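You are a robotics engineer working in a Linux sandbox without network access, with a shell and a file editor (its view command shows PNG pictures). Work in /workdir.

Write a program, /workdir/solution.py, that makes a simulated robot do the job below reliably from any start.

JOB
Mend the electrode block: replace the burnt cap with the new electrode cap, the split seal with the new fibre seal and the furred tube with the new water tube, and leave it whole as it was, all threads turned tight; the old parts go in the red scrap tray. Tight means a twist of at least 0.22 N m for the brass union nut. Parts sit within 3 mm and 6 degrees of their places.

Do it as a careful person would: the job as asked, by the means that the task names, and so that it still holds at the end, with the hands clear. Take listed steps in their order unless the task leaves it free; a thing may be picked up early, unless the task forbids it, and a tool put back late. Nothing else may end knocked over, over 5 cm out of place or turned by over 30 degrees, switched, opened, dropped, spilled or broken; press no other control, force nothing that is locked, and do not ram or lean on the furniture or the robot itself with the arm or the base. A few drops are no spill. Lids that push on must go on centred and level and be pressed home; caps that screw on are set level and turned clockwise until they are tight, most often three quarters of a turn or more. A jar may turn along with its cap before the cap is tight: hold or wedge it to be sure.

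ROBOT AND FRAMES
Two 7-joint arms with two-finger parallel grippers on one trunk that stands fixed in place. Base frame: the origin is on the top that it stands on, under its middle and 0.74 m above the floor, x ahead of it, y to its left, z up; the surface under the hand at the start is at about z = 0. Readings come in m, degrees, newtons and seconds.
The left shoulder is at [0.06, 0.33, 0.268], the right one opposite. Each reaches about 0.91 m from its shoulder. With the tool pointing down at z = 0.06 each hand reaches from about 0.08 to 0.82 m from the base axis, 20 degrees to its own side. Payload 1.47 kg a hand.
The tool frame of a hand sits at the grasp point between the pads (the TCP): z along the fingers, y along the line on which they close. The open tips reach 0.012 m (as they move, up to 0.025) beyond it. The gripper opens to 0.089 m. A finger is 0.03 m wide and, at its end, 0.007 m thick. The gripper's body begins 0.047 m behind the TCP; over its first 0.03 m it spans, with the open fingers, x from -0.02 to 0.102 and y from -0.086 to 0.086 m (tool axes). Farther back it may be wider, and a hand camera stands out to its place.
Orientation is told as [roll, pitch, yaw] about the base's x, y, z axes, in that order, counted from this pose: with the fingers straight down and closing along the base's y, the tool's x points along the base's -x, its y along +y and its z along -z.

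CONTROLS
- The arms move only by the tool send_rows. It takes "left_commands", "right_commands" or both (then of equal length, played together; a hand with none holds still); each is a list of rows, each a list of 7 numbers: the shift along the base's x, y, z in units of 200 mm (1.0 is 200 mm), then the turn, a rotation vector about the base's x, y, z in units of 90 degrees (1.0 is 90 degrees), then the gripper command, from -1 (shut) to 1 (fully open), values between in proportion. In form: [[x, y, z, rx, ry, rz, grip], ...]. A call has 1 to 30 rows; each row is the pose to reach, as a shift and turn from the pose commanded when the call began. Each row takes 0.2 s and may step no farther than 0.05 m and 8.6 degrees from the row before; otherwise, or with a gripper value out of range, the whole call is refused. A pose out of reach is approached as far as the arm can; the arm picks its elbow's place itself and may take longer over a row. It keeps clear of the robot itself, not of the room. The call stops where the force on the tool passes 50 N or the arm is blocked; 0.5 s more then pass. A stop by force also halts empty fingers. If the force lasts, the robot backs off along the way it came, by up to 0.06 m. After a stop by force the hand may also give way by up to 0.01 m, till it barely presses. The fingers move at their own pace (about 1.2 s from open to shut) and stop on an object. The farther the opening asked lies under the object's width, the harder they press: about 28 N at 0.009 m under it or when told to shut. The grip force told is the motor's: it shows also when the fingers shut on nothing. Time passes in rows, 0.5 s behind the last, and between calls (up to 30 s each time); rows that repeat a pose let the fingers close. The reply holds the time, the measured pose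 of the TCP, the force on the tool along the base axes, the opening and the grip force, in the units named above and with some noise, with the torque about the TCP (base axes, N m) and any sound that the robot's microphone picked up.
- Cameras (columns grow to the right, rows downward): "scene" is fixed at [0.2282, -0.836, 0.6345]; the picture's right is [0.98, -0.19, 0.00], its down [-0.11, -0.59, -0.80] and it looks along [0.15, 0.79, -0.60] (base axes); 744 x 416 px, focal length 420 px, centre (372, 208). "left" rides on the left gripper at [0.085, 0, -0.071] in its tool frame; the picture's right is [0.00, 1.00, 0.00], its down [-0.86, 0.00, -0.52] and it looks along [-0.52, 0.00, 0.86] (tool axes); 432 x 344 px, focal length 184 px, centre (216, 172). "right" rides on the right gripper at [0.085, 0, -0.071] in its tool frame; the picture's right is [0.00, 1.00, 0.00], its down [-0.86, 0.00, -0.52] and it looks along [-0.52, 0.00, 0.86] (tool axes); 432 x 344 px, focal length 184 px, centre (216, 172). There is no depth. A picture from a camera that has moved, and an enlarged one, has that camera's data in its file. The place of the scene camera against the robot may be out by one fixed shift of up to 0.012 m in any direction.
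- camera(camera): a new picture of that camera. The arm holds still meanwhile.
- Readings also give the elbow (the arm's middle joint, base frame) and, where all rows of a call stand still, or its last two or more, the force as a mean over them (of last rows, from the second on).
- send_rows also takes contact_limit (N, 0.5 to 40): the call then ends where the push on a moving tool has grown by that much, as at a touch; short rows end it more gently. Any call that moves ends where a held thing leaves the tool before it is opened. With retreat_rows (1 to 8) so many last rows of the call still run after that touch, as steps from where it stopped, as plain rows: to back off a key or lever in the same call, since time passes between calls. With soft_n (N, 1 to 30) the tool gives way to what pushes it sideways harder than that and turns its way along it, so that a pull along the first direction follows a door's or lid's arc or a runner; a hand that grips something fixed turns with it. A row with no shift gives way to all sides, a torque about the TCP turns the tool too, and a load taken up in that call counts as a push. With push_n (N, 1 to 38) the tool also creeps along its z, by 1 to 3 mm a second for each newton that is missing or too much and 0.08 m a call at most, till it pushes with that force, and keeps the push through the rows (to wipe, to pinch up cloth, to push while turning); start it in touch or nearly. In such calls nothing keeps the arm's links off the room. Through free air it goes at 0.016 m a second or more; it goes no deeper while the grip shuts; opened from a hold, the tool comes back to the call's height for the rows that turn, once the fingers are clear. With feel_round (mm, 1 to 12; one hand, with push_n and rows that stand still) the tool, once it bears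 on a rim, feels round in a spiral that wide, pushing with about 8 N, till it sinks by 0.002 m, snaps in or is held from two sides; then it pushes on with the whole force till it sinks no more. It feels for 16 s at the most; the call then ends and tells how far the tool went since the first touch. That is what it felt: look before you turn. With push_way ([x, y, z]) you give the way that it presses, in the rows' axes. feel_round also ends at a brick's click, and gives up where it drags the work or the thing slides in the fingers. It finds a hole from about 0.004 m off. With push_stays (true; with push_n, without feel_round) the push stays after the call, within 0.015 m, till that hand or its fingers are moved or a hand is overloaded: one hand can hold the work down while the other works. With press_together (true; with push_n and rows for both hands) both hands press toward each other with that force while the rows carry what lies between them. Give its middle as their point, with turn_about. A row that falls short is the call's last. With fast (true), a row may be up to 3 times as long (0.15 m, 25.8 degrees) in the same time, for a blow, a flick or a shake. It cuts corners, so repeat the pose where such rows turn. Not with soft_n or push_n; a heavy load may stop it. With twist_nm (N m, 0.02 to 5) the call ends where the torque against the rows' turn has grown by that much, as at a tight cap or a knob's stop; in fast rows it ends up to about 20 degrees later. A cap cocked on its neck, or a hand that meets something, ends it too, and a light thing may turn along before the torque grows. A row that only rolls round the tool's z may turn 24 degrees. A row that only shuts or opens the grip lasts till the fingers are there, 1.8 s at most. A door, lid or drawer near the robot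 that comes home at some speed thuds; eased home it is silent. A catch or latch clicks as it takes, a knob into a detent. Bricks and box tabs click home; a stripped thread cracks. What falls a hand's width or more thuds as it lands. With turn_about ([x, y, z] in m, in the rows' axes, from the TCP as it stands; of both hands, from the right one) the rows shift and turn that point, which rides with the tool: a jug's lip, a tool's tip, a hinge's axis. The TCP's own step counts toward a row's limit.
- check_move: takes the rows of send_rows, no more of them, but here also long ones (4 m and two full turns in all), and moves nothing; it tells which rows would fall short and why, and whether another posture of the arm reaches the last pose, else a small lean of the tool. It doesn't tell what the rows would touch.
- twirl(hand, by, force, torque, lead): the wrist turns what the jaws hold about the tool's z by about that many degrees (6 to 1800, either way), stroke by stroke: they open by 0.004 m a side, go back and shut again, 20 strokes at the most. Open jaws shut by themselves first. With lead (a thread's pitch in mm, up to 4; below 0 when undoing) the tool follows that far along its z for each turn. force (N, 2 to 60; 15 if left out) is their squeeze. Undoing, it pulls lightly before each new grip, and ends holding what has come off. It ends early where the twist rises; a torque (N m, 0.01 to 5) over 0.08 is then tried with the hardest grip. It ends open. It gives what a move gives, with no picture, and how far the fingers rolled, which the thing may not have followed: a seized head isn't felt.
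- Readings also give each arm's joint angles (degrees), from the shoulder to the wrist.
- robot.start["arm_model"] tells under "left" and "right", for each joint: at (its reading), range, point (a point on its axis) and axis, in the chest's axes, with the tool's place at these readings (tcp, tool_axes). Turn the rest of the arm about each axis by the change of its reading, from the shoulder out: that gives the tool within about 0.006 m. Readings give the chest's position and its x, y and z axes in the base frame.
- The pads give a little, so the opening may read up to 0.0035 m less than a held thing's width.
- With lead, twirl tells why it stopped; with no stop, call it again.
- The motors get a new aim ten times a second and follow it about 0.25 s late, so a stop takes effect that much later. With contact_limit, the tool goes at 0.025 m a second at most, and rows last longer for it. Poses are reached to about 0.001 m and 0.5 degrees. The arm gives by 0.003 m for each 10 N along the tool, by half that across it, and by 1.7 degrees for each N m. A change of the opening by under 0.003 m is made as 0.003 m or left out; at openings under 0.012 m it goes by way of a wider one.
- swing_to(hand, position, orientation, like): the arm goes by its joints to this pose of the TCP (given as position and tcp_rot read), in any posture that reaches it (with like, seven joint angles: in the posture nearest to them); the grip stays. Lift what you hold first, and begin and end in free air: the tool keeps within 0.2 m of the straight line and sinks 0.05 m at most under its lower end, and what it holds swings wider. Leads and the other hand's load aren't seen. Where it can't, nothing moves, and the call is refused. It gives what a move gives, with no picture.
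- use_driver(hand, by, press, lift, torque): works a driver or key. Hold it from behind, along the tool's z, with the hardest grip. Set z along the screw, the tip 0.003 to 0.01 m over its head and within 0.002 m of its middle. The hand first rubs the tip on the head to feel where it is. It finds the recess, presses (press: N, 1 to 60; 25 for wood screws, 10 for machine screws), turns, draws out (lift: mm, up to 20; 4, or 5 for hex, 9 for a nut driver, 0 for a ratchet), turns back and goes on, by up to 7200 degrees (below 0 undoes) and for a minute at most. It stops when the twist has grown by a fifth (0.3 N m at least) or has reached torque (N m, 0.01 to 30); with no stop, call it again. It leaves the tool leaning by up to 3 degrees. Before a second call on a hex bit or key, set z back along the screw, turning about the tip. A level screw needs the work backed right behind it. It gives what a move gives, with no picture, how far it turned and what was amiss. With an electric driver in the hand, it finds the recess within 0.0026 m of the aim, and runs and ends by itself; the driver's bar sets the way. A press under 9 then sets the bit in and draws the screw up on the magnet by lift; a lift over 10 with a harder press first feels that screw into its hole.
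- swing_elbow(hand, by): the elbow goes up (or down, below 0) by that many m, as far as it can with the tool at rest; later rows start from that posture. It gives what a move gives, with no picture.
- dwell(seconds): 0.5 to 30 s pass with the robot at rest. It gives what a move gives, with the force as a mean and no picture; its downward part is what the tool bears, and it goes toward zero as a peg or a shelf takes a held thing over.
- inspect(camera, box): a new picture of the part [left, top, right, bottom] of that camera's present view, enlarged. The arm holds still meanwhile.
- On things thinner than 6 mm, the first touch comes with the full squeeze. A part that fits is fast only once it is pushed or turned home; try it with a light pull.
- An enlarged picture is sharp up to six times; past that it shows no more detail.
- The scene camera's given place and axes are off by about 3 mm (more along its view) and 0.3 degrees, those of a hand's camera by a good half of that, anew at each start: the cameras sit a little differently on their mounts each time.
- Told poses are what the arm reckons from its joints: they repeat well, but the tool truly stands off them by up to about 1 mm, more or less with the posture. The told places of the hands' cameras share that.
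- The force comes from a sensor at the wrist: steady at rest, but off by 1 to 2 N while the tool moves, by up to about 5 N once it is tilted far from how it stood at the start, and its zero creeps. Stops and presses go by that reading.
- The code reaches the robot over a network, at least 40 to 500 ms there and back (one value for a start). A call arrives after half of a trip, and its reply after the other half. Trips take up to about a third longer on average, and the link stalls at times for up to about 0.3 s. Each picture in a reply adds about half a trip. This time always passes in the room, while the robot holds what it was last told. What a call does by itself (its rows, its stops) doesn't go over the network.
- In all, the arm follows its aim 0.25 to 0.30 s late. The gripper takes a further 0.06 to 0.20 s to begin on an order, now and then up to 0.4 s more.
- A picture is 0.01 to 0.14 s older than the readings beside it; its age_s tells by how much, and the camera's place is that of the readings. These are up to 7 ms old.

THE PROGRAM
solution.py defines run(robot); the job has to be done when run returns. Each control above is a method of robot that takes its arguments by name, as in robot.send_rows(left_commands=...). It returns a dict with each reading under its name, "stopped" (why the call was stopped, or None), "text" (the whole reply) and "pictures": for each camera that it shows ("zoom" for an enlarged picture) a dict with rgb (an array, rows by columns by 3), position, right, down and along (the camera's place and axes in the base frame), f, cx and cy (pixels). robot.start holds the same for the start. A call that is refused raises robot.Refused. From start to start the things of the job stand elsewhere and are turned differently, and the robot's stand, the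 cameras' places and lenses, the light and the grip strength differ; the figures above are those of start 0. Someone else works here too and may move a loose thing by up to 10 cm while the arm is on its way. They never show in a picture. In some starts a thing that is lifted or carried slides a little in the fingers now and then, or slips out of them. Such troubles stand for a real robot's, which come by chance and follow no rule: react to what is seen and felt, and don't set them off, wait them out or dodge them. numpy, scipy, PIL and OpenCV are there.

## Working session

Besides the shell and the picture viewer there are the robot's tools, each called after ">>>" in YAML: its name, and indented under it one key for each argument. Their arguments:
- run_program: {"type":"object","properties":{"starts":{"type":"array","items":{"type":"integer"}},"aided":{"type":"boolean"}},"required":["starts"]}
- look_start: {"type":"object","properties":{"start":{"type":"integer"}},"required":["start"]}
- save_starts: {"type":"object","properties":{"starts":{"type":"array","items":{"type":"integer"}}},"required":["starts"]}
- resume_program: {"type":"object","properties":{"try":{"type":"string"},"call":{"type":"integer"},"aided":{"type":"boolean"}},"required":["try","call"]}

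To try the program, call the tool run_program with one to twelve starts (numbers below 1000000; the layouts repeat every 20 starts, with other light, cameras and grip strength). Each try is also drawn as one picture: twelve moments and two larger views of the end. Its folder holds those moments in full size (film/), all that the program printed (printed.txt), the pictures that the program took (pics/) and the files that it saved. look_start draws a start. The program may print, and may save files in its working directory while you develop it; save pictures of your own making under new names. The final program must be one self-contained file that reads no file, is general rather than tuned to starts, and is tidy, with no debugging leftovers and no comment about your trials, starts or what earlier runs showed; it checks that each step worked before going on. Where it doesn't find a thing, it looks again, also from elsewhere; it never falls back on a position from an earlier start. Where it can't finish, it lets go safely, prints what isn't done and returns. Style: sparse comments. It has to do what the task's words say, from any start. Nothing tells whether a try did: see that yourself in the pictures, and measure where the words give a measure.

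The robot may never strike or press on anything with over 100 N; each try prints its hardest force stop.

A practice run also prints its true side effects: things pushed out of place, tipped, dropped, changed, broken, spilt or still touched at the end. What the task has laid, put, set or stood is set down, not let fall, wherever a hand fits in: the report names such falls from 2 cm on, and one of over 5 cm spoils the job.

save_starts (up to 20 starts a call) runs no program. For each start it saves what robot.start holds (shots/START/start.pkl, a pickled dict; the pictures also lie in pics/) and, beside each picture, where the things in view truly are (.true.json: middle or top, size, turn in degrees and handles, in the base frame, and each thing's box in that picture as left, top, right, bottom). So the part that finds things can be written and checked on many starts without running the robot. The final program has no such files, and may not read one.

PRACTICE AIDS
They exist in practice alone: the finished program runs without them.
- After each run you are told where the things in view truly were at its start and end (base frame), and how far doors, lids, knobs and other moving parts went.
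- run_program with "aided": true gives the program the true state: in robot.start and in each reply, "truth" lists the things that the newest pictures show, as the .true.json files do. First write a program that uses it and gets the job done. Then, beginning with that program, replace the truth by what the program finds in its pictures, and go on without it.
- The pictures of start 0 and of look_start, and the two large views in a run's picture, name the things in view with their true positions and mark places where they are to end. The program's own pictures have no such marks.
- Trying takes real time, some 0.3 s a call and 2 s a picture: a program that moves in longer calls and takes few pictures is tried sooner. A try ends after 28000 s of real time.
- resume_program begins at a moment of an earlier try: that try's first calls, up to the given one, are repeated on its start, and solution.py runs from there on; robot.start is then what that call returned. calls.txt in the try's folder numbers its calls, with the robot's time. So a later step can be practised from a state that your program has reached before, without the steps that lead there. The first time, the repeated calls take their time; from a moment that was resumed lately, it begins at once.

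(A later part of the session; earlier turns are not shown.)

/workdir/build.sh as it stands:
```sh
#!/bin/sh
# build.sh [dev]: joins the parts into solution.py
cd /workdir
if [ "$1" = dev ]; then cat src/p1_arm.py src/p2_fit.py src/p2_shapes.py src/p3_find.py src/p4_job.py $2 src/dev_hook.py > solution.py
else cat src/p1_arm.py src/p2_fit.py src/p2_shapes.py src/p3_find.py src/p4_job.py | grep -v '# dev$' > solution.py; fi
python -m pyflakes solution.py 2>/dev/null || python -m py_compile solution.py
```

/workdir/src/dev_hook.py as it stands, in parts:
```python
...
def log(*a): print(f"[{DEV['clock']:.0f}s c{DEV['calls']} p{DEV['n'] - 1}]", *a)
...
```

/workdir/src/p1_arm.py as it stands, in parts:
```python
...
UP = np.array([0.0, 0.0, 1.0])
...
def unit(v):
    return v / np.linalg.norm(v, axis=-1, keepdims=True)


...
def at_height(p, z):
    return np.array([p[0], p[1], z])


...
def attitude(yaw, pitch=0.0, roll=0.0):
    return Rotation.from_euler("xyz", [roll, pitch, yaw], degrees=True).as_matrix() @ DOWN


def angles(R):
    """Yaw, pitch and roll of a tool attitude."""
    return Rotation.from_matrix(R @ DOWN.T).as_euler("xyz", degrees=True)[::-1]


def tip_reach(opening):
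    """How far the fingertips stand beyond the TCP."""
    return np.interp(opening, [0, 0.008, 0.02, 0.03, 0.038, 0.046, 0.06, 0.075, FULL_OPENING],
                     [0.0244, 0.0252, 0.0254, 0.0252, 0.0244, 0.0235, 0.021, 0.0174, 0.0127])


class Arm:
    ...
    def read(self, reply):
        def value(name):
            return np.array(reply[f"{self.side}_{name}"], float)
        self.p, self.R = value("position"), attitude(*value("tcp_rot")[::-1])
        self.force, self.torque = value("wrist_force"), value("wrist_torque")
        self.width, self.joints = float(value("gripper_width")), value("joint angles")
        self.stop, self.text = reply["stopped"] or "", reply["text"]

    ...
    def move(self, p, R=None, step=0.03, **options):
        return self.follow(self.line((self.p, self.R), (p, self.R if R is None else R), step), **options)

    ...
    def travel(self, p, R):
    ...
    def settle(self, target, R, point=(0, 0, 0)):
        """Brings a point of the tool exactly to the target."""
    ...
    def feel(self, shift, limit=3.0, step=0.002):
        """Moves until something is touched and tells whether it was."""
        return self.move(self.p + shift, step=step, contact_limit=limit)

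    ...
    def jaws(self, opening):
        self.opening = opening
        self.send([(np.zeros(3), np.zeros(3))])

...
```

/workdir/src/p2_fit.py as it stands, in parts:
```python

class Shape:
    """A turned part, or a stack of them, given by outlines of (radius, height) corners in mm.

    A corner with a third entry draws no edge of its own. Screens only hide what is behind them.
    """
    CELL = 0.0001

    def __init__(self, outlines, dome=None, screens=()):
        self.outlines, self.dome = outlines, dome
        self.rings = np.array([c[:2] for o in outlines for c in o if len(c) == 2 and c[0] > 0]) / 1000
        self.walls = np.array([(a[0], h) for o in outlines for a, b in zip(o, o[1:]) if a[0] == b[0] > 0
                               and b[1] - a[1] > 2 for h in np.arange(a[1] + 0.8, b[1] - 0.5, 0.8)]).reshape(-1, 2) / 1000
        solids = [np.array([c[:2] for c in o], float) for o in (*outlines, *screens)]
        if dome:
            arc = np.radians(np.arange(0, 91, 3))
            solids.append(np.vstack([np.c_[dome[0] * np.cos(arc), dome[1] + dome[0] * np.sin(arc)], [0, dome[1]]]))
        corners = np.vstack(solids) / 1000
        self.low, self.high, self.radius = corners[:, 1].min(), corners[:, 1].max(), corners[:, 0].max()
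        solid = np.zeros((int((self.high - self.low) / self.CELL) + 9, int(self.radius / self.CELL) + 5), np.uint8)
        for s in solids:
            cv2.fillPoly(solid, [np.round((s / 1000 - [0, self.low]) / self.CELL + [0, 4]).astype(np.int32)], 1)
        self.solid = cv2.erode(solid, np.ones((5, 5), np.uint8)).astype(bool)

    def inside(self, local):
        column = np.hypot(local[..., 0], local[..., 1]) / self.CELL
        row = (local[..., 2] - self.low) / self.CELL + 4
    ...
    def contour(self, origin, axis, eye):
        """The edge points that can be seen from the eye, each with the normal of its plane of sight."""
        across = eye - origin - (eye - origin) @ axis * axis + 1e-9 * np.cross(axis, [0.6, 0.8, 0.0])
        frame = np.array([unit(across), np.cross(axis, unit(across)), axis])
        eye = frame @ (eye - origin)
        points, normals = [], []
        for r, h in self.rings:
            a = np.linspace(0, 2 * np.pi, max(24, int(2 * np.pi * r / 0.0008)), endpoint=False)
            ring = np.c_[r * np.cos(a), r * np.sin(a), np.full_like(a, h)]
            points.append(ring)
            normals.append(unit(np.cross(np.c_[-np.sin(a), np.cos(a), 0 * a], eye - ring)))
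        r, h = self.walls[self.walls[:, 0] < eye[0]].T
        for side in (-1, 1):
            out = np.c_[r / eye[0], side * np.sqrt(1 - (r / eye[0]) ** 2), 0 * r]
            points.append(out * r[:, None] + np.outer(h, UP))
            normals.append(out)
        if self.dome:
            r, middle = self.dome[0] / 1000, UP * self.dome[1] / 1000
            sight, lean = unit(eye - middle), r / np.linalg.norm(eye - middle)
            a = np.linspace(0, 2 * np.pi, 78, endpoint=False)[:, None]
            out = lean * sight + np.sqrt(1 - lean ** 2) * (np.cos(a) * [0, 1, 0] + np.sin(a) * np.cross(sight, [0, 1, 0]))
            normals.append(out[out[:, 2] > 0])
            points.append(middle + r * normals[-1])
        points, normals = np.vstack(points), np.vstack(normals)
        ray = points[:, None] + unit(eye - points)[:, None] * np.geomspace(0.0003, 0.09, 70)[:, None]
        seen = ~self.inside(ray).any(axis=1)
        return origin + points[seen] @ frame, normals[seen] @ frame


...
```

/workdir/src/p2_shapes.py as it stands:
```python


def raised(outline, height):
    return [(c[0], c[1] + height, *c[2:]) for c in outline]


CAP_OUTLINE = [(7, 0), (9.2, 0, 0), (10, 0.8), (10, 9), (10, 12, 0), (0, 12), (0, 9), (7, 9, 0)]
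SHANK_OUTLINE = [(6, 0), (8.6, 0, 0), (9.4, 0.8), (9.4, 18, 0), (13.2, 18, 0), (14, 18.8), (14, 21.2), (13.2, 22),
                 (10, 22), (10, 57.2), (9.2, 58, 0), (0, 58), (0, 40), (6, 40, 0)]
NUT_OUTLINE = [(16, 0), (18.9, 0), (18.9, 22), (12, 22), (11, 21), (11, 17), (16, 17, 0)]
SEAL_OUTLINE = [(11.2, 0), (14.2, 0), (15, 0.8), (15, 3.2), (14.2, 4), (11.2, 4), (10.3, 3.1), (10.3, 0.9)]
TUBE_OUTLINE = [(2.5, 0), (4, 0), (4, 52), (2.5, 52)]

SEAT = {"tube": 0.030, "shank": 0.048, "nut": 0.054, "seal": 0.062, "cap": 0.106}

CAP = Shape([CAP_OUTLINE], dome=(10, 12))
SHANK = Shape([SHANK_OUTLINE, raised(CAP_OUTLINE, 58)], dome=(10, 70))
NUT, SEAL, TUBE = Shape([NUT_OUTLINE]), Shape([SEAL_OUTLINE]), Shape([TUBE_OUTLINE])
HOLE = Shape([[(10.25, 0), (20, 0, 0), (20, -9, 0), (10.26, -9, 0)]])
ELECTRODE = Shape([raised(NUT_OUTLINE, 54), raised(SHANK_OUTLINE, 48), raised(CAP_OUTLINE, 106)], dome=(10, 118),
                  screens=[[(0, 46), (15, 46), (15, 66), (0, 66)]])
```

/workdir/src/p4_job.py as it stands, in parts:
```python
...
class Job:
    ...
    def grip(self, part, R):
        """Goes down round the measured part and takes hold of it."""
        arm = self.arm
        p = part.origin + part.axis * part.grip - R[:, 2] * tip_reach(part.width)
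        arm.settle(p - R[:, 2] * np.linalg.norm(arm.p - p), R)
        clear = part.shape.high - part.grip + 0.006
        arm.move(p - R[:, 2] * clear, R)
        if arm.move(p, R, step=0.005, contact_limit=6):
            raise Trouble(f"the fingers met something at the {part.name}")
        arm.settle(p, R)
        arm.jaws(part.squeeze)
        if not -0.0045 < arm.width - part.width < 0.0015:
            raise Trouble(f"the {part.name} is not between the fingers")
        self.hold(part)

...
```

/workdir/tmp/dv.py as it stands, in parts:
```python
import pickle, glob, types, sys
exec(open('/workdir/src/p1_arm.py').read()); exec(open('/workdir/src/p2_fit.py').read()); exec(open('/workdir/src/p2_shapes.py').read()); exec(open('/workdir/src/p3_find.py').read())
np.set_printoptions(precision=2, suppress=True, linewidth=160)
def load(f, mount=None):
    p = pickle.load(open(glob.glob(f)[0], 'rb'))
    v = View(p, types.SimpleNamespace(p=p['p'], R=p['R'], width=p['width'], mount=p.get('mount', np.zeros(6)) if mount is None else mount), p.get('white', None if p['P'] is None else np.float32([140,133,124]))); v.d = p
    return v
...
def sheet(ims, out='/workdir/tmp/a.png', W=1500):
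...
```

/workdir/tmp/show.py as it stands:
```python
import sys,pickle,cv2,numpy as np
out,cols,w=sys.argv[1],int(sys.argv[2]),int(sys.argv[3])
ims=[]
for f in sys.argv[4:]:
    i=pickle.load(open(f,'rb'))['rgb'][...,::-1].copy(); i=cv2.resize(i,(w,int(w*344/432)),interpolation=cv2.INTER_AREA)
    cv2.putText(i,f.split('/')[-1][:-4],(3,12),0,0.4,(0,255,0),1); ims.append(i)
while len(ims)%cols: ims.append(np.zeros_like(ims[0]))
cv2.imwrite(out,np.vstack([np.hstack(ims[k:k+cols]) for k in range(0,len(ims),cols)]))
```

View /workdir/tmp/a.png

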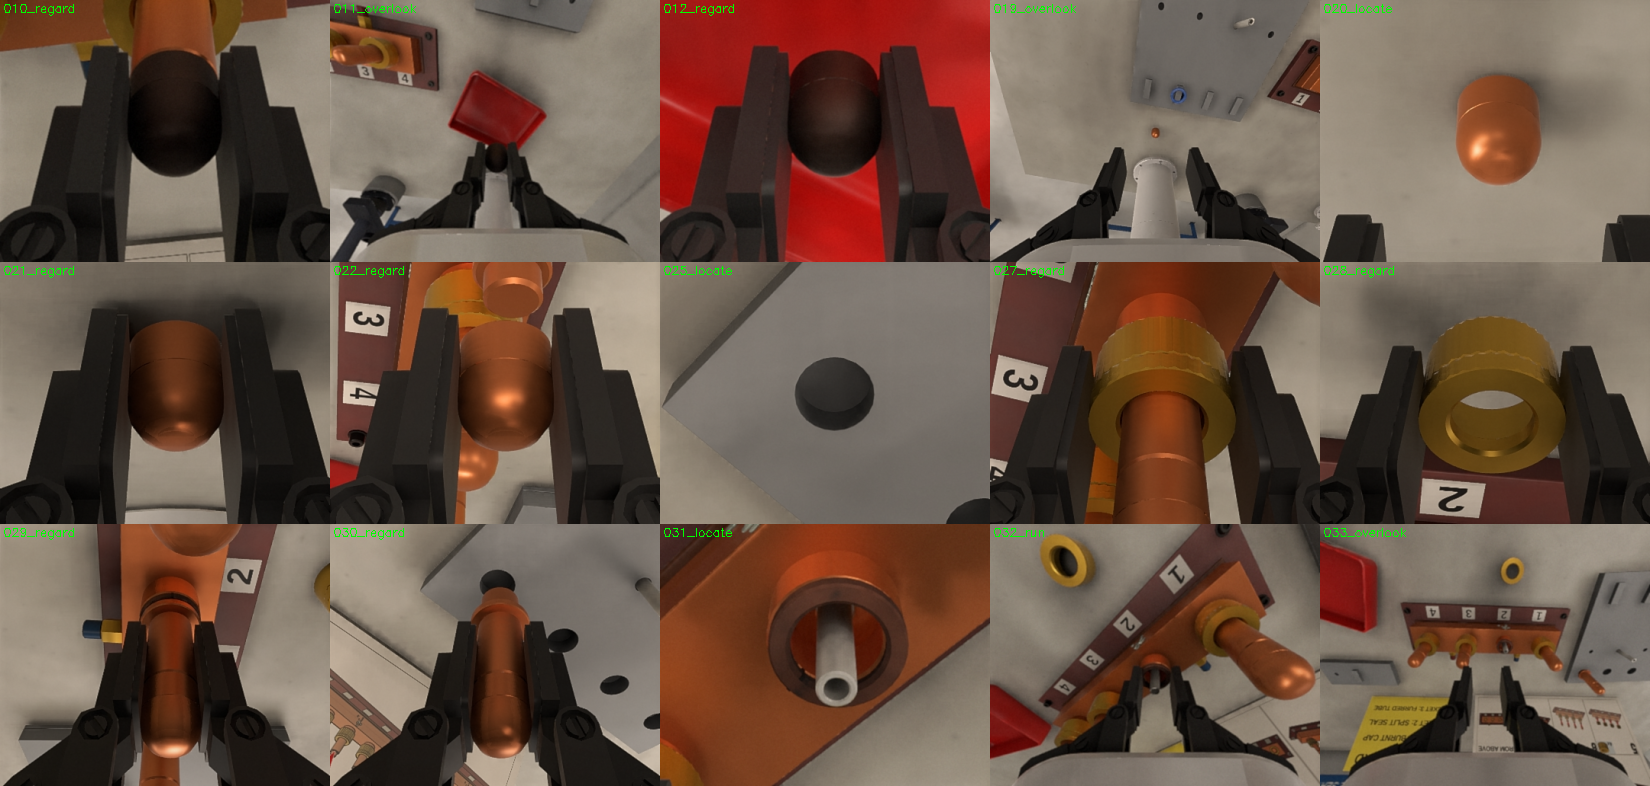

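```bash
cd /workdir && python - <<'EOF'
s=open('/workdir/src/p2_fit.py').read()
old=s[s.index('class Shape:'):s.index('        corners = np.vstack(solids)')]
new='''class Shape:
    """A turned part, or a stack of them, given by counter-clockwise outlines of (radius, height) corners in mm.

    A corner with a third entry draws no edge of its own. Screens only hide what is behind them.
    """
    CELL = 0.0001

    def __init__(self, outlines, screens=()):
        self.rings = np.array([c for o in outlines for c in o if len(c) == 2 and c[0] > 0]) / 1000
        solids = [np.array([c[:2] for c in o], float) for o in (*outlines, *screens)]
        walls = []
        for outline in solids[:len(outlines)]:
            for a, b in zip(outline, outline[1:]):
                count = round(np.linalg.norm(b - a) / 0.8) or 1
                if b[1] > a[1]:
                    walls += [[*(a + (b - a) * (k + 0.5) / count) / 1000, *unit(b - a)[::-1] * [1, -1]] for k in range(count)]
        self.walls = np.reshape(walls, (-1, 4))
'''
s=s.replace(old,new)
old=s[s.index('        r, h = self.walls['):s.index('        points, normals = np.vstack(points)')]
new='''        r, h, outward, upward = self.walls.T
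        cosine = (r - upward / outward * (eye[2] - h)) / eye[0]
        r, h, outward, upward, cosine = (v[np.abs(cosine) < 1] for v in (r, h, outward, upward, cosine))
        for side in (-1, 1):
            out = np.c_[cosine, side * np.sqrt(1 - cosine ** 2), 0 * r]
            points.append(out * r[:, None] + np.outer(h, UP))
            normals.append(out * outward[:, None] + np.outer(upward, UP))
'''
s=s.replace(old,new)
open('/workdir/src/p2_fit.py','w').write(s)
s=open('/workdir/src/p2_shapes.py').read()
s=s.replace("CAP_OUTLINE = [(7, 0), (9.2, 0, 0), (10, 0.8), (10, 9), (10, 12, 0), (0, 12), (0, 9), (7, 9, 0)]","DOME = [(10 * np.cos(a), 13 + 10 * np.sin(a), 0) for a in np.linspace(0, np.arcsin(0.9), 30)]\nCAP_OUTLINE = [(7, 0), (9.2, 0, 0), (10, 0.8), (10, 9), *DOME, (0, 22), (0, 9), (7, 9, 0)]")
s=s.replace(", dome=(10, 12))",")").replace(", dome=(10, 70))",")").replace(" dome=(10, 118),","")
s=s.replace("HOLE = Shape([[(10.25, 0), (20, 0, 0), (20, -9, 0), (10.26, -9, 0)]])","HOLE = Shape([[(11, 0, 0), (10.25, 0), (10.25, -1, 0)]], screens=[[(10.25, 0), (10.25, -1), (14, -1), (14, 0)]])")
open('/workdir/src/p2_shapes.py','w').write(s)
EOF
cat > tmp/t10.py <<'EOF'
exec(open('/workdir/tmp/dv.py').read())
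ims=[]
for f,box,k in (('021',(150,60,290,260),4),('020',(160,80,300,250),4),('015',(130,40,310,320),3.2),('028',(100,60,340,290),3)):
    v=load('/workdir/runs/017_start22/'+f+'*'); im=v.rgb[box[1]:box[3],box[0]:box[2],::-1]; im=np.clip(255*(im/255.)**0.6,0,255).astype(np.uint8)
    ims.append(cv2.resize(im,None,fx=k*.7,fy=k*.7,interpolation=cv2.INTER_CUBIC))
sheet(ims,W=1750)
EOF
python tmp/t10.py
```

```text
(no output)
```

View /workdir/tmp/a.png

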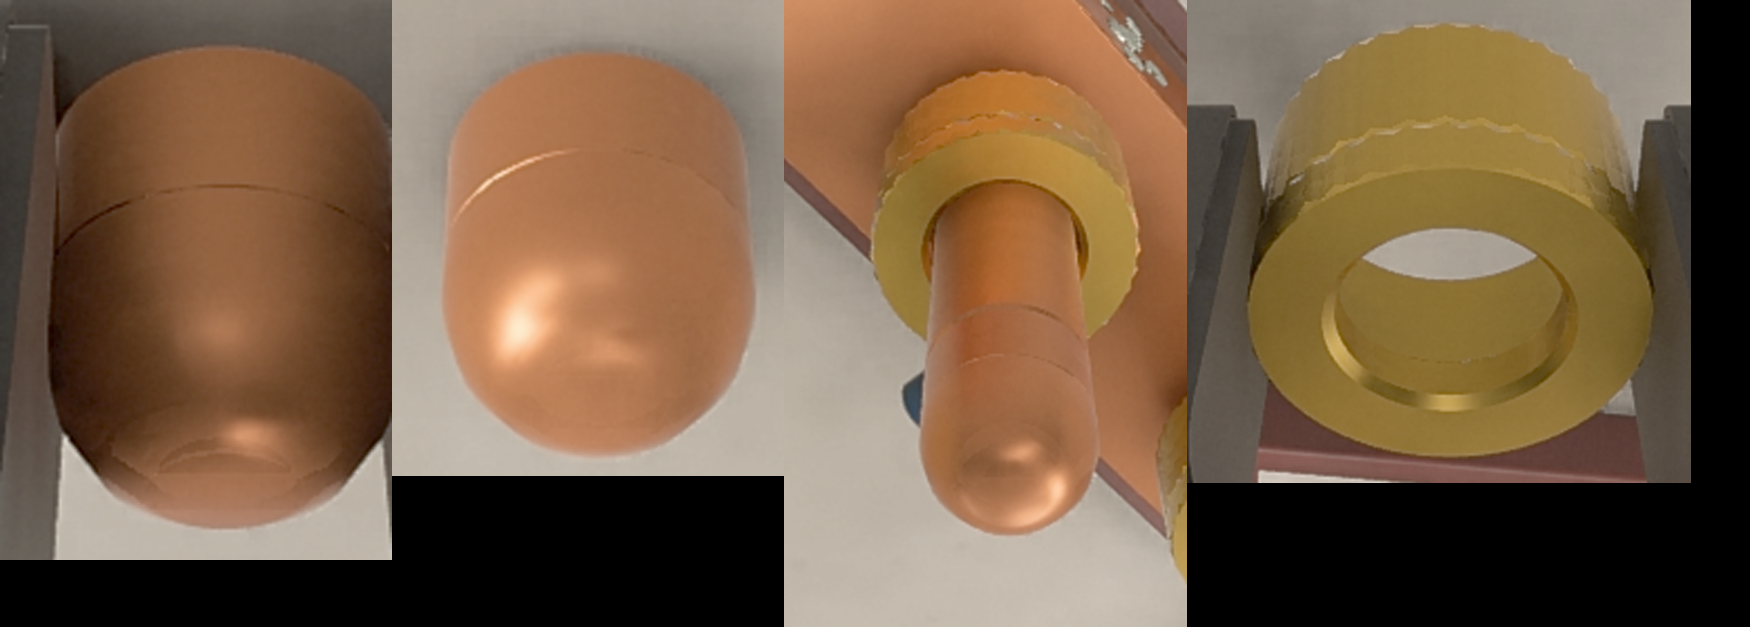

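```bash
cd /workdir && python - <<'EOF'
s=open('/workdir/src/p4_job.py').read()
s=s.replace('''        if not -0.0045 < arm.width - part.width < 0.0015:
''','''        log('grip', part.name, arm.width, arm.squeeze)  # dev
        if arm.squeeze < 3 or not -0.0058 < arm.width - part.width < 0.0015:
''')
open('/workdir/src/p4_job.py','w').write(s)
s=open('/workdir/src/p1_arm.py').read()
s=s.replace('''        self.width, self.joints = float(value("gripper_width")), value("joint angles")
''','''        self.width, self.squeeze = float(value("gripper_width")), float(value("grip_force"))
        self.joints = value("joint angles")
''')
open('/workdir/src/p1_arm.py','w').write(s)
s=open('/workdir/src/p2_shapes.py').read()
s=s.replace("DOME = [(10 * np.cos(a), 13 + 10 * np.sin(a), 0) for a in np.linspace(0, np.arcsin(0.9), 30)]\n","").replace("*DOME,","(10, 14, 0), (8.7, 18, 0), (6.2, 20.8, 0), (3.5, 22, 0),")
open('/workdir/src/p2_shapes.py','w').write(s)
EOF
./build.sh dev
```

```text
(no output)
```

>>> run_program:
  starts: [23,21]
  aided: true

```text
start 23: the program ran to its end; ended at 360 s after 188 calls; force stops 0; side effects: none; picture: runs/018_start23/film.png
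truly, at the start (base frame, m): electrode shank middle [0.4, 0.105, 0.081], turned -90.0 degrees; fibre seal middle [0.244, 0.36, 0.028], turned -66.0 degrees; electrode shank middle [0.4, 0.035, 0.081], turned -90.0 degrees; water tube middle [0.38, 0.355, 0.032], turned -66.0 degrees; electrode shank middle [0.4, -0.035, 0.081], turned -90.0 degrees; electrode shank middle [0.4, -0.105, 0.081], turned -90.0 degrees; brass union nut middle [0.4, 0.105, 0.065], turned -90.0 degrees; electrode cap middle [0.308, -0.044, 0.011], turned 98.0 degrees; brass union nut middle [0.4, 0.035, 0.065], turned -90.0 degrees; electrode cap middle [0.4, 0.035, 0.117], turned -90.0 degrees; brass union nut middle [0.4, -0.035, 0.065], turned -90.0 degrees; electrode cap middle [0.4, -0.035, 0.117], turned -90.0 degrees; brass union nut middle [0.4, -0.105, 0.065], turned -90.0 degrees; electrode cap middle [0.4, -0.105, 0.117], turned -90.0 degrees; burnt cap middle [0.4, 0.105, 0.117], turned -90.0 degrees; scrap tray top [0.28, -0.272, 0.004], turned -104.0 degrees
truly, at the end (base frame, m): electrode shank middle [0.4, 0.105, 0.081], turned -90.0 degrees; water tube middle [0.4, 0.035, 0.056], turned -90.0 degrees; electrode shank middle [0.46, 0.326, 0.04], turned -95.0 degrees; electrode shank middle [0.4, -0.035, 0.081], turned -90.0 degrees; brass union nut middle [0.4, 0.105, 0.065], turned -90.0 degrees; electrode cap middle [0.4, 0.105, 0.118], turned 153.0 degrees; brass union nut middle [0.28, 0.029, 0.011], turned 107.0 degrees; brass union nut middle [0.4, -0.035, 0.065], turned -90.0 degrees; electrode cap middle [0.4, -0.035, 0.117], turned -90.0 degrees; brass union nut middle [0.4, -0.105, 0.065], turned -90.0 degrees; burnt cap middle [0.271, -0.311, 0.015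], turned -152.0 degrees; split seal middle [0.4, 0.035, 0.064], turned -89.0 degrees; scrap tray top [0.28, -0.272, 0.004], turned -104.0 degrees; grey parts board middle [0.34, 0.37, 0.013], turned -66.0 degrees; red scrap tray middle [0.28, -0.272, 0.018], turned -104.0 degrees
0.17 2.4  1.88]
[119s c54 p16] calibrate left [-1.87 -0.96  0.01] [-0.73  0.74  0.68] [-0.05 -0.21 -0.01] 0.5476374903175832
[134s c59 p18] locate left [400.22 104.9   -0.2 ] off [-0.95 -2.14 -0.2 ] [0. 0.] q 0.5
[140s c63 p20] locate left [308.31 -44.63   0.04] off [ 0.62 -0.73  0.04] [0. 0.] q 0.77
[150s c70 p20] grip new cap 0.0201 27.6
[150s c71 p21] regard new cap nominal [ 0.35 -0.   27.16] [0.1 0. ] seen [ 1.73 -0.41 26.66] [-3.73  0.06] q 0.89 w 0.0201
[155s c73 p22] regard new cap nominal [ 0.35 -0.   27.16] [0.1 0. ] seen [ 1.23 -0.57 27.08] [-3.73  0.04] q 0.8 w 0.0201
[162s c78 p22] insert new cap True [ 1.12 -0.42  7.52] [ 0.6 -0.3 -0.3]
[169s c84 p22] insert new cap True [ 0.44 -0.78  7.42] [ 0.5  0.1 -0.4]
[176s c90 p22] insert new cap True [0.42 0.48 1.22] [-0.1  0.1  1. ]
[185s c94 p22] send_rows ['heard: snap']
[185s c94 p22] cap top 0.15349590422551346
[196s c101 p22] cap top 0.15369590422551346
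[205s c106 p24] locate left [400.31  34.94  -0.03] off [-0.58 -2.1  -0.03] [0. 0.] q 0.55
[215s c111 p26] locate left [458.89 325.29  18.31] off [ 0.85  0.48 -0.69] [0. 0.] q 0.55
[227s c116 p26] undo 0 [-0.8  0.3  0. ] [-0.03 -0.1   0.03] 0.0372 [ 37.7   8.8   3.2 131.6  -0.9  39.8 151.1]
[243s c124 p26] undo 1 [-1.4 -2.1 -0.4] [-0.08 -0.15 -0.02] 0.0375 [ 36.2   8.6   4.7 131.5  -0.9  39.9 151.1]
[258s c132 p26] undo 2 [-0.7  0.7  0.1] [-0.05 -0.13  0.02] 0.0381 [ 35.6   8.7   5.2 131.1  -0.7  40.7 150.5]
[271s c138 p26] undo 3 [-0.8  0.3 -0.2] [-0.09 -0.13  0.  ] 0.0372 [ 34.6   8.4   6.2 131.1  -0.8  40.9 150.1]
[273s c140 p27] regard nut nominal [-0.11  0.   32.4 ] [ 0.2 -0. ] seen [-0.63 -0.36 32.68] [-1.4   0.21] q 0.59 w 0.0372
[284s c143 p28] regard nut nominal [-0.11  0.   32.4 ] [ 0.2 -0. ] seen [ 0.09  0.03 32.33] [-1.05  0.25] q 0.83 w 0.0372
[288s c145 p28] set down [-0.81  0.37  0.35]
[309s c158 p28] grip shank 0.0201 27.8
[309s c159 p29] regard shank nominal [-0.34  0.   60.63] [-0.1 -0. ] seen [ 0.43 -0.23 59.9 ] [-0.25 -0.28] q 0.52 w 0.0201
[315s c162 p30] regard shank nominal [-0.34  0.   60.63] [-0.1 -0. ] seen [ 0.48 -0.45 60.4 ] [-0.49 -0.01] q 0.55 w 0.0201
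[323s c167 p30] insert shank True [0.69 0.76 0.16] [-0.4 -0.4  2.4]
[336s c172 p31] locate right [400.59  35.18  61.96] off [-0.3  -1.86 -0.04] [0. 0.] q 0.68
[350s c183 p31] grip split seal 0.0257 1.9
Stopped: the split seal is not between the fingers; the split seal is not replaced; the furred tube is not replaced.
[350s c183 p31] [0.4  0.04 0.09] 0.0257 clock: 349.8

start 21: the program ran to its end; ended at 279 s after 177 calls; force stops 0; side effects: block split was dropped, not set down; picture: runs/018_start21/film.png
truly, at the start (base frame, m): electrode shank middle [0.4, 0.155, 0.081], turned -90.0 degrees; fibre seal middle [0.225, 0.451, 0.028], turned -104.0 degrees; electrode shank middle [0.4, 0.085, 0.081], turned -90.0 degrees; water tube middle [0.328, 0.362, 0.032], turned -104.0 degrees; electrode shank middle [0.4, 0.015, 0.081], turned -90.0 degrees; electrode shank middle [0.4, -0.055, 0.081], turned -90.0 degrees; brass union nut middle [0.4, 0.155, 0.065], turned -90.0 degrees; electrode cap middle [0.508, -0.042, 0.011], turned 115.0 degrees; brass union nut middle [0.4, 0.085, 0.065], turned -90.0 degrees; electrode cap middle [0.4, 0.085, 0.117], turned -90.0 degrees; brass union nut middle [0.4, 0.015, 0.065], turned -90.0 degrees; electrode cap middle [0.4, 0.015, 0.117], turned -90.0 degrees; brass union nut middle [0.4, -0.055, 0.065], turned -90.0 degrees; electrode cap middle [0.4, -0.055, 0.117], turned -90.0 degrees; burnt cap middle [0.4, 0.155, 0.117], turned -90.0 degrees; scrap tray top [0.367, -0.247, 0.004], turned -109.0 degrees
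truly, at the end (base frame, m): electrode shank middle [0.4, 0.155, 0.081], turned -90.0 degrees; water tube middle [0.4, 0.085, 0.056], turned -90.0 degrees; fibre seal middle [0.225, 0.451, 0.028], turned -104.0 degrees; electrode shank middle [0.372, 0.289, 0.04], turned -78.0 degrees; water tube middle [0.328, 0.362, 0.032], turned -104.0 degrees; electrode shank middle [0.4, 0.015, 0.081], turned -90.0 degrees; electrode shank middle [0.4, -0.055, 0.081], turned -90.0 degrees; brass union nut middle [0.4, 0.155, 0.065], turned -90.0 degrees; electrode cap middle [0.4, 0.155, 0.117], turned 109.0 degrees; brass union nut middle [0.28, 0.091, 0.011], turned 110.0 degrees; electrode cap middle [0.372, 0.289, 0.075], turned -78.0 degrees; brass union nut middle [0.4, 0.015, 0.065], turned -90.0 degrees; electrode cap middle [0.4, 0.015, 0.117], turned -90.0 degrees; brass union nut middle [0.4, -0.055, 0.065], turned -90.0 degrees; electrode cap middle [0.4, -0.055, 0.117], turned -90.0 degrees; split seal middle [0.474, 0.092, 0.002], turned 115.0 degrees
105s c55 p18] locate left [401.39 155.48   0.99] off [-2.45 -1.81  0.99] [0. 0.] q 0.43
[111s c59 p20] locate left [509.43 -41.65  -0.02] off [-0.09 -0.12 -0.02] [0. 0.] q 0.79
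[119s c67 p20] grip new cap 0.0196 28.4
[119s c68 p21] regard new cap nominal [-0.13 -0.   27.62] [0. 0.] seen [-0.15  0.31 28.18] [-4.17  0.02] q 0.8 w 0.0196
[122s c70 p22] regard new cap nominal [-0.13 -0.   27.62] [0. 0.] seen [-0.74  0.01 28.22] [-2.    0.05] q 0.75 w 0.0196
[128s c75 p22] insert new cap True [ 0.33 -0.37 -0.05] [0.6 0.3 1.3]
[134s c79 p22] cap top 0.15291319542729837
[138s c80 p22] send_rows ['heard: snap']
[144s c86 p22] cap top 0.15201319542729835
[151s c91 p24] locate left [401.66  85.26  -0.02] off [-2.02 -2.02 -0.02] [0. 0.] q 0.53
[158s c96 p26] locate left [373.54 289.74  17.81] off [ 0.46 -2.26 -1.19] [0. 0.] q 0.74
[171s c104 p26] undo 0 [-2.8 -5.2  2.8] [-0.01 -0.01 -0.02] 0.0376 [ 23.1   4.   12.7 138.1  -1.3  37.8 151.2]
[184s c112 p26] undo 1 [-1.9 -5.1 -0.5] [-0.11 -0.15 -0.02] 0.0376 [ 23.7   3.8  12.1 138.3  -1.1  37.5 151.1]
[197s c120 p26] undo 2 [-1.  -4.3 -1.7] [ 0.01 -0.28 -0.02] 0.038 [ 23.2   3.4  12.5 138.3  -0.6  38.  150.4]
[210s c128 p26] undo 3 [-1.  -1.6 -1.3] [-0.1   0.09  0.02] 0.0376 [ 24.2   3.6  11.6 137.6  -1.   39.1 150. ]
[211s c130 p27] regard nut nominal [ 1.12 -0.   32.4 ] [ 0.1 -0. ] seen [ 0.49  0.97 32.83] [-0.91  0.31] q 0.61 w 0.0376
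[222s c133 p28] regard nut nominal [ 1.12 -0.   32.4 ] [ 0.1 -0. ] seen [-1.13  0.73 32.95] [0.03 0.14] q 0.79 w 0.0376
[224s c135 p28] set down [ 2.59  0.39 -0.92]
[237s c144 p28] grip shank 0.0196 28.2
[237s c145 p29] regard shank nominal [ 0.23 -0.   59.82] [-0.3  0. ] seen [-0.32  0.05 60.36] [-0.59  0.18] q 0.61 w 0.0196
[242s c148 p30] regard shank nominal [ 0.23 -0.   59.82] [-0.3  0. ] seen [-0.1  -0.4  60.99] [-0.77  0.31] q 0.6 w 0.0196
[247s c153 p30] insert shank True [-0.24 -0.07  0.74] [ 0.2 -0.4  0.2]
[259s c158 p31] locate right [399.19  85.58  61.84] off [-4.49 -1.71 -0.16] [0. 0.] q 0.7
[269s c169 p31] grip split seal 0.0292 9.7
[269s c170 p32] regard split seal nominal [-0.42 -0.   26.57] [-0.1  0. ] seen [-0.74 -0.63 26.06] [ 0.61 -0.13] q 0.68 w 0.0292
[272s c172 p32] send_rows ['heard: thud', 'stopped in row 5 (right hand): the held thing left the tool; the commanded pose is now the measured one']
Stopped: the split seal slipped out of the fingers; the split seal is not replaced; the furred tube is not replaced.
[272s c172 p32] [0.41 0.   0.19] 0.0248 clock: 272.0
```

```bash
cd /workdir && python - <<'EOF'
import pickle,glob
for f in sorted(glob.glob('/workdir/runs/012_start0/*s[pe][la][il]*.pkl')):
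    p=pickle.load(open(f,'rb')); print(f[-18:],p['width'],p['p'])
EOF
grep -n "grip" runs/012_start0/printed.txt | head -20; tail -12 runs/018_start23/calls.txt | cut -c1-250; ls runs/018_start21/*.pkl | tail -4; python tmp/show.py tmp/a.png 5 330 runs/018_start23/03[123]*.pkl runs/018_start21/03[1234]*.pkl runs/012_start0/2[569]*.pkl
```

```text
0/24_split_pre.pkl 0.0456 [ 0.3496 -0.065   0.1474]
t0/25_split_h0.pkl 0.0288 [ 0.3502 -0.0654  0.0883]
t0/26_split_h1.pkl 0.0288 [ 0.2662 -0.3699  0.0415]
/27_split_tray.pkl 0.0403 [ 0.2658 -0.3699  0.1204]
t0/28_seal_pre.pkl 0.0464 [0.2656 0.3175 0.1115]
rt0/29_seal_h0.pkl 0.0296 [0.2658 0.3187 0.0511]
rt0/30_seal_h1.pkl 0.0296 [ 0.3496 -0.0663  0.1151]
1:burnt grip 0.0195 [0.9 2.5 0.1]
2:cap grip 0.0199 [0.1 0.1 0. ]
15:shank grip 0.0199 [ 0.1 -0.1 -0.2]
17:split grip 0.0288 [ 0.6 -0.1  1.2]
18:seal grip 0.0296 [ 0.2 -0.1  0.5]
20:shank2 grip 0.0195 [ 0.2 -0.1 -0.1]
22:nut2 grip 0.038 [0.4 0.1 0. ]
26:shank grip 0.0199 [ 0.6 -0.9  0.5]
28:furred grip 0.0076 [1.2 1.8 0.5]
29:tube grip 0.0076 [ 0.4 -0.1  0. ]
31:shank2 grip 0.0199 [0.5 0.  0.2]
33:nut2 grip 0.0376 [0.4 0.1 0.3]
177 342.3 s send_rows
178 343.6 s send_rows
179 344.8 s send_rows
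180 346.0 s send_rows
181 347.2 s send_rows
182 348.3 s send_rows
183 349.8 s send_rows
184 350.2 s camera
185 353.3 s dwell
186 356.4 s send_rows
187 356.7 s camera
188 359.8 s swing_to
runs/018_start21/031_locate.pkl
runs/018_start21/032_regard.pkl
runs/018_start21/033_run.pkl
runs/018_start21/034_overlook.pkl
```

View /workdir/tmp/a.png

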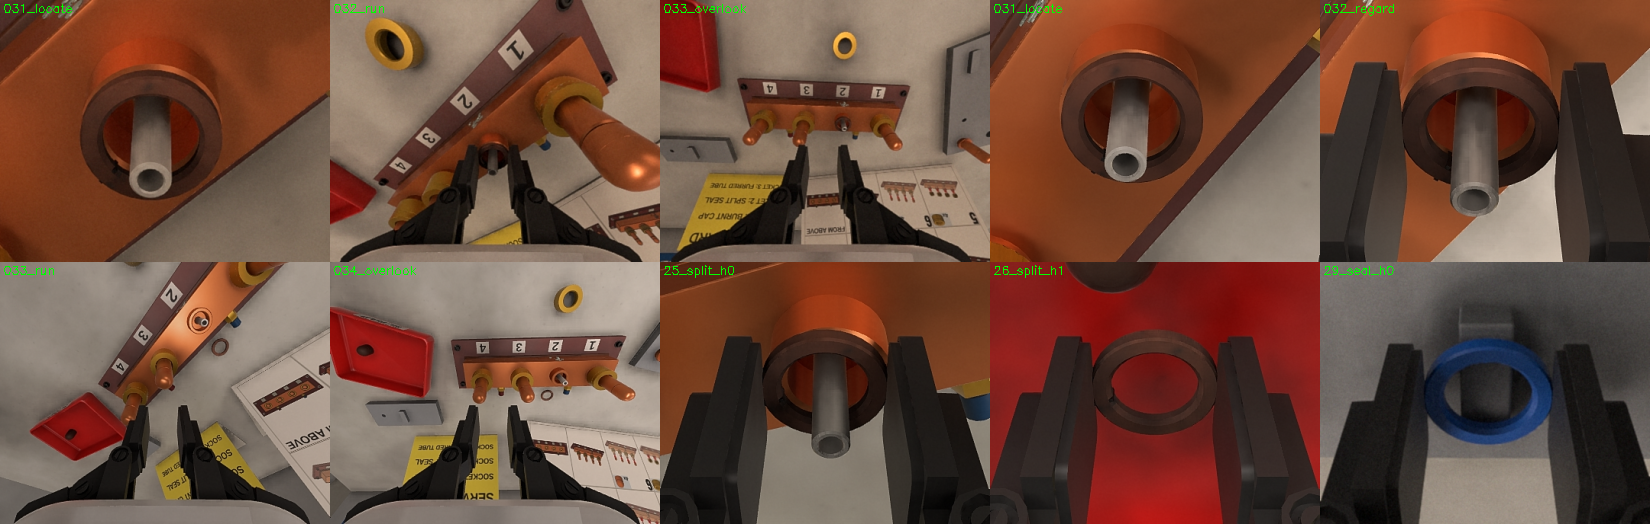

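```bash
cd /workdir && cat > tmp/exp.py <<'EOF'


def run(robot):
    robot.start['pictures'] = pickle.load(open('/workdir/shots/3/start.pkl', 'rb'))['pictures']
    A = Arm(robot, 'right'); A.opening = 0.04
    s = np.array([0.40059, 0.03518, 0]); R = attitude(angles(A.R)[0])
    A.move(at_height(s, 0.095), R)
    for tip in (.0645, .0635, .0628, .062, .0612, .0604, .0596, .0588, .058):
        p = at_height(s, tip + tip_reach(0.03)); A.settle(p, R); A.move(p, R)
        z = A.p[2]; f0 = A.force
        A.jaws(0.025); w, g, f = A.width, A.squeeze, A.force - f0
        A.move(A.p + UP * 0.002, step=0.001); log(tip, round(z - tip_reach(0.03), 4), w, g, f, 'lifted', A.width, A.squeeze, A.force - f0)
        A.move(A.p - UP * 0.002, step=0.001); A.jaws(0.04)
    A.move(at_height(s, 0.2)); p = np.array([0.28, -0.1, 0.04]); A.travel(p, R)
    for w in (0.046, 0.036, 0.03, 0.02, 0):
        A.jaws(w); A.settle(at_height(p, 0.029), R); A.feel(-UP * 0.01, 2, 0.0005); log('table', w, A.p[2], tip_reach(w), A.force); A.move(at_height(p, 0.03))
    A.move(at_height(p, 0.1))
EOF
./build.sh dev tmp/exp.py
```

```text
(no output)
```

>>> resume_program:
  try: "018_start23"
  call: 172

```text
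start 23: the program ran to its end; ended at 503 s after 117 calls; force stops 0; side effects: none; picture: runs/019_start23/film.png
truly, at the start (base frame, m): electrode shank middle [0.4, 0.105, 0.081], turned -90.0 degrees; fibre seal middle [0.244, 0.36, 0.028], turned -66.0 degrees; electrode shank middle [0.4, 0.035, 0.081], turned -90.0 degrees; water tube middle [0.38, 0.355, 0.032], turned -66.0 degrees; electrode shank middle [0.4, -0.035, 0.081], turned -90.0 degrees; electrode shank middle [0.4, -0.105, 0.081], turned -90.0 degrees; brass union nut middle [0.4, 0.105, 0.065], turned -90.0 degrees; electrode cap middle [0.308, -0.044, 0.011], turned 98.0 degrees; brass union nut middle [0.4, 0.035, 0.065], turned -90.0 degrees; electrode cap middle [0.4, 0.035, 0.117], turned -90.0 degrees; brass union nut middle [0.4, -0.035, 0.065], turned -90.0 degrees; electrode cap middle [0.4, -0.035, 0.117], turned -90.0 degrees; brass union nut middle [0.4, -0.105, 0.065], turned -90.0 degrees; electrode cap middle [0.4, -0.105, 0.117], turned -90.0 degrees; burnt cap middle [0.4, 0.105, 0.117], turned -90.0 degrees; scrap tray top [0.28, -0.272, 0.004], turned -104.0 degrees
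truly, at the end (base frame, m): electrode shank middle [0.4, 0.105, 0.081], turned -90.0 degrees; water tube middle [0.4, 0.035, 0.056], turned -90.0 degrees; fibre seal middle [0.244, 0.36, 0.028], turned -66.0 degrees; electrode shank middle [0.46, 0.326, 0.04], turned -95.0 degrees; water tube middle [0.38, 0.355, 0.032], turned -66.0 degrees; electrode shank middle [0.4, -0.035, 0.081], turned -90.0 degrees; electrode shank middle [0.4, -0.105, 0.081], turned -90.0 degrees; brass union nut middle [0.4, 0.105, 0.065], turned -90.0 degrees; electrode cap middle [0.4, 0.105, 0.118], turned 153.0 degrees; brass union nut middle [0.28, 0.029, 0.011], turned 107.0 degrees; electrode cap middle [0.46, 0.326, 0.075], turned -95.0 degrees; brass union nut middle [0.4, -0.035, 0.065], turned -90.0 degrees; electrode cap middle [0.4, -0.035, 0.117], turned -90.0 degrees; brass union nut middle [0.4, -0.105, 0.065], turned -90.0 degrees; electrode cap middle [0.4, -0.105, 0.117], turned -90.0 degrees; burnt cap middle [0.271, -0.311, 0.015], turned -152.0 degrees
[346s c8 p-1] 0.0645 0.065 0.0248 0.0 [ 0.1 -0.1  1.9] lifted 0.0248 0.1 [-0.2 -0.1  0. ]
[359s c17 p-1] send_rows ['stopped in row 3 (right hand): the held thing left the tool; the commanded pose is now the measured one']
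[359s c17 p-1] 0.0635 0.0635 0.0279 10.0 [-0.5 -0.3  2.7] lifted 0.0248 1.8 [0.2 0.2 1.6]
[372s c26 p-1] send_rows ['stopped in row 3 (right hand): the held thing left the tool; the commanded pose is now the measured one']
[372s c26 p-1] 0.0628 0.0631 0.0279 10.8 [-6.1 -7.4  6.8] lifted 0.0236 0.7 [-0.4 -0.5  0.7]
[373s c27 p-1] send_rows ['stopped in row 1 (right hand): the held thing left the tool; the commanded pose is now the measured one']
[384s c35 p-1] 0.062 0.0621 0.0288 13.2 [ 0.  -0.1 -0.1] lifted 0.0288 13.0 [ 0.  -0.1  0. ]
[396s c44 p-1] 0.0612 0.0619 0.0288 12.9 [0. 0. 0.] lifted 0.0288 13.3 [ 0.  -0.1  0. ]
[408s c53 p-1] 0.0604 0.0604 0.0288 13.0 [0.  0.  0.1] lifted 0.0288 12.9 [0.1 0.1 0.1]
[421s c62 p-1] 0.0596 0.0604 0.0288 13.2 [0.3 0.  0. ] lifted 0.0288 13.7 [ 0.  -0.1  0. ]
[433s c71 p-1] 0.0588 0.0591 0.0288 17.0 [-1.  -2.4  1.1] lifted 0.0288 16.7 [-0.1 -2.5 -4.2]
[446s c80 p-1] 0.058 0.0577 0.0291 17.0 [-2.4  0.4  0.2] lifted 0.0291 16.5 [-2.6  0.6 -2.5]
[463s c90 p-1] table 0.046 0.0236 0.0235 [ 0.2 -0.1  0.5]
[473s c97 p-1] table 0.036 0.0248 0.0246 [-0.1 -0.7  0.9]
[480s c101 p-1] table 0.03 0.0253 0.0252 [ 0.  -0.2  1.5]
[490s c108 p-1] table 0.02 0.0255 0.0254 [ 0.  -0.4  0.9]
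[500s c115 p-1] table 0 0.0247 0.0244 [-0.1 -0.4  0.7]
```

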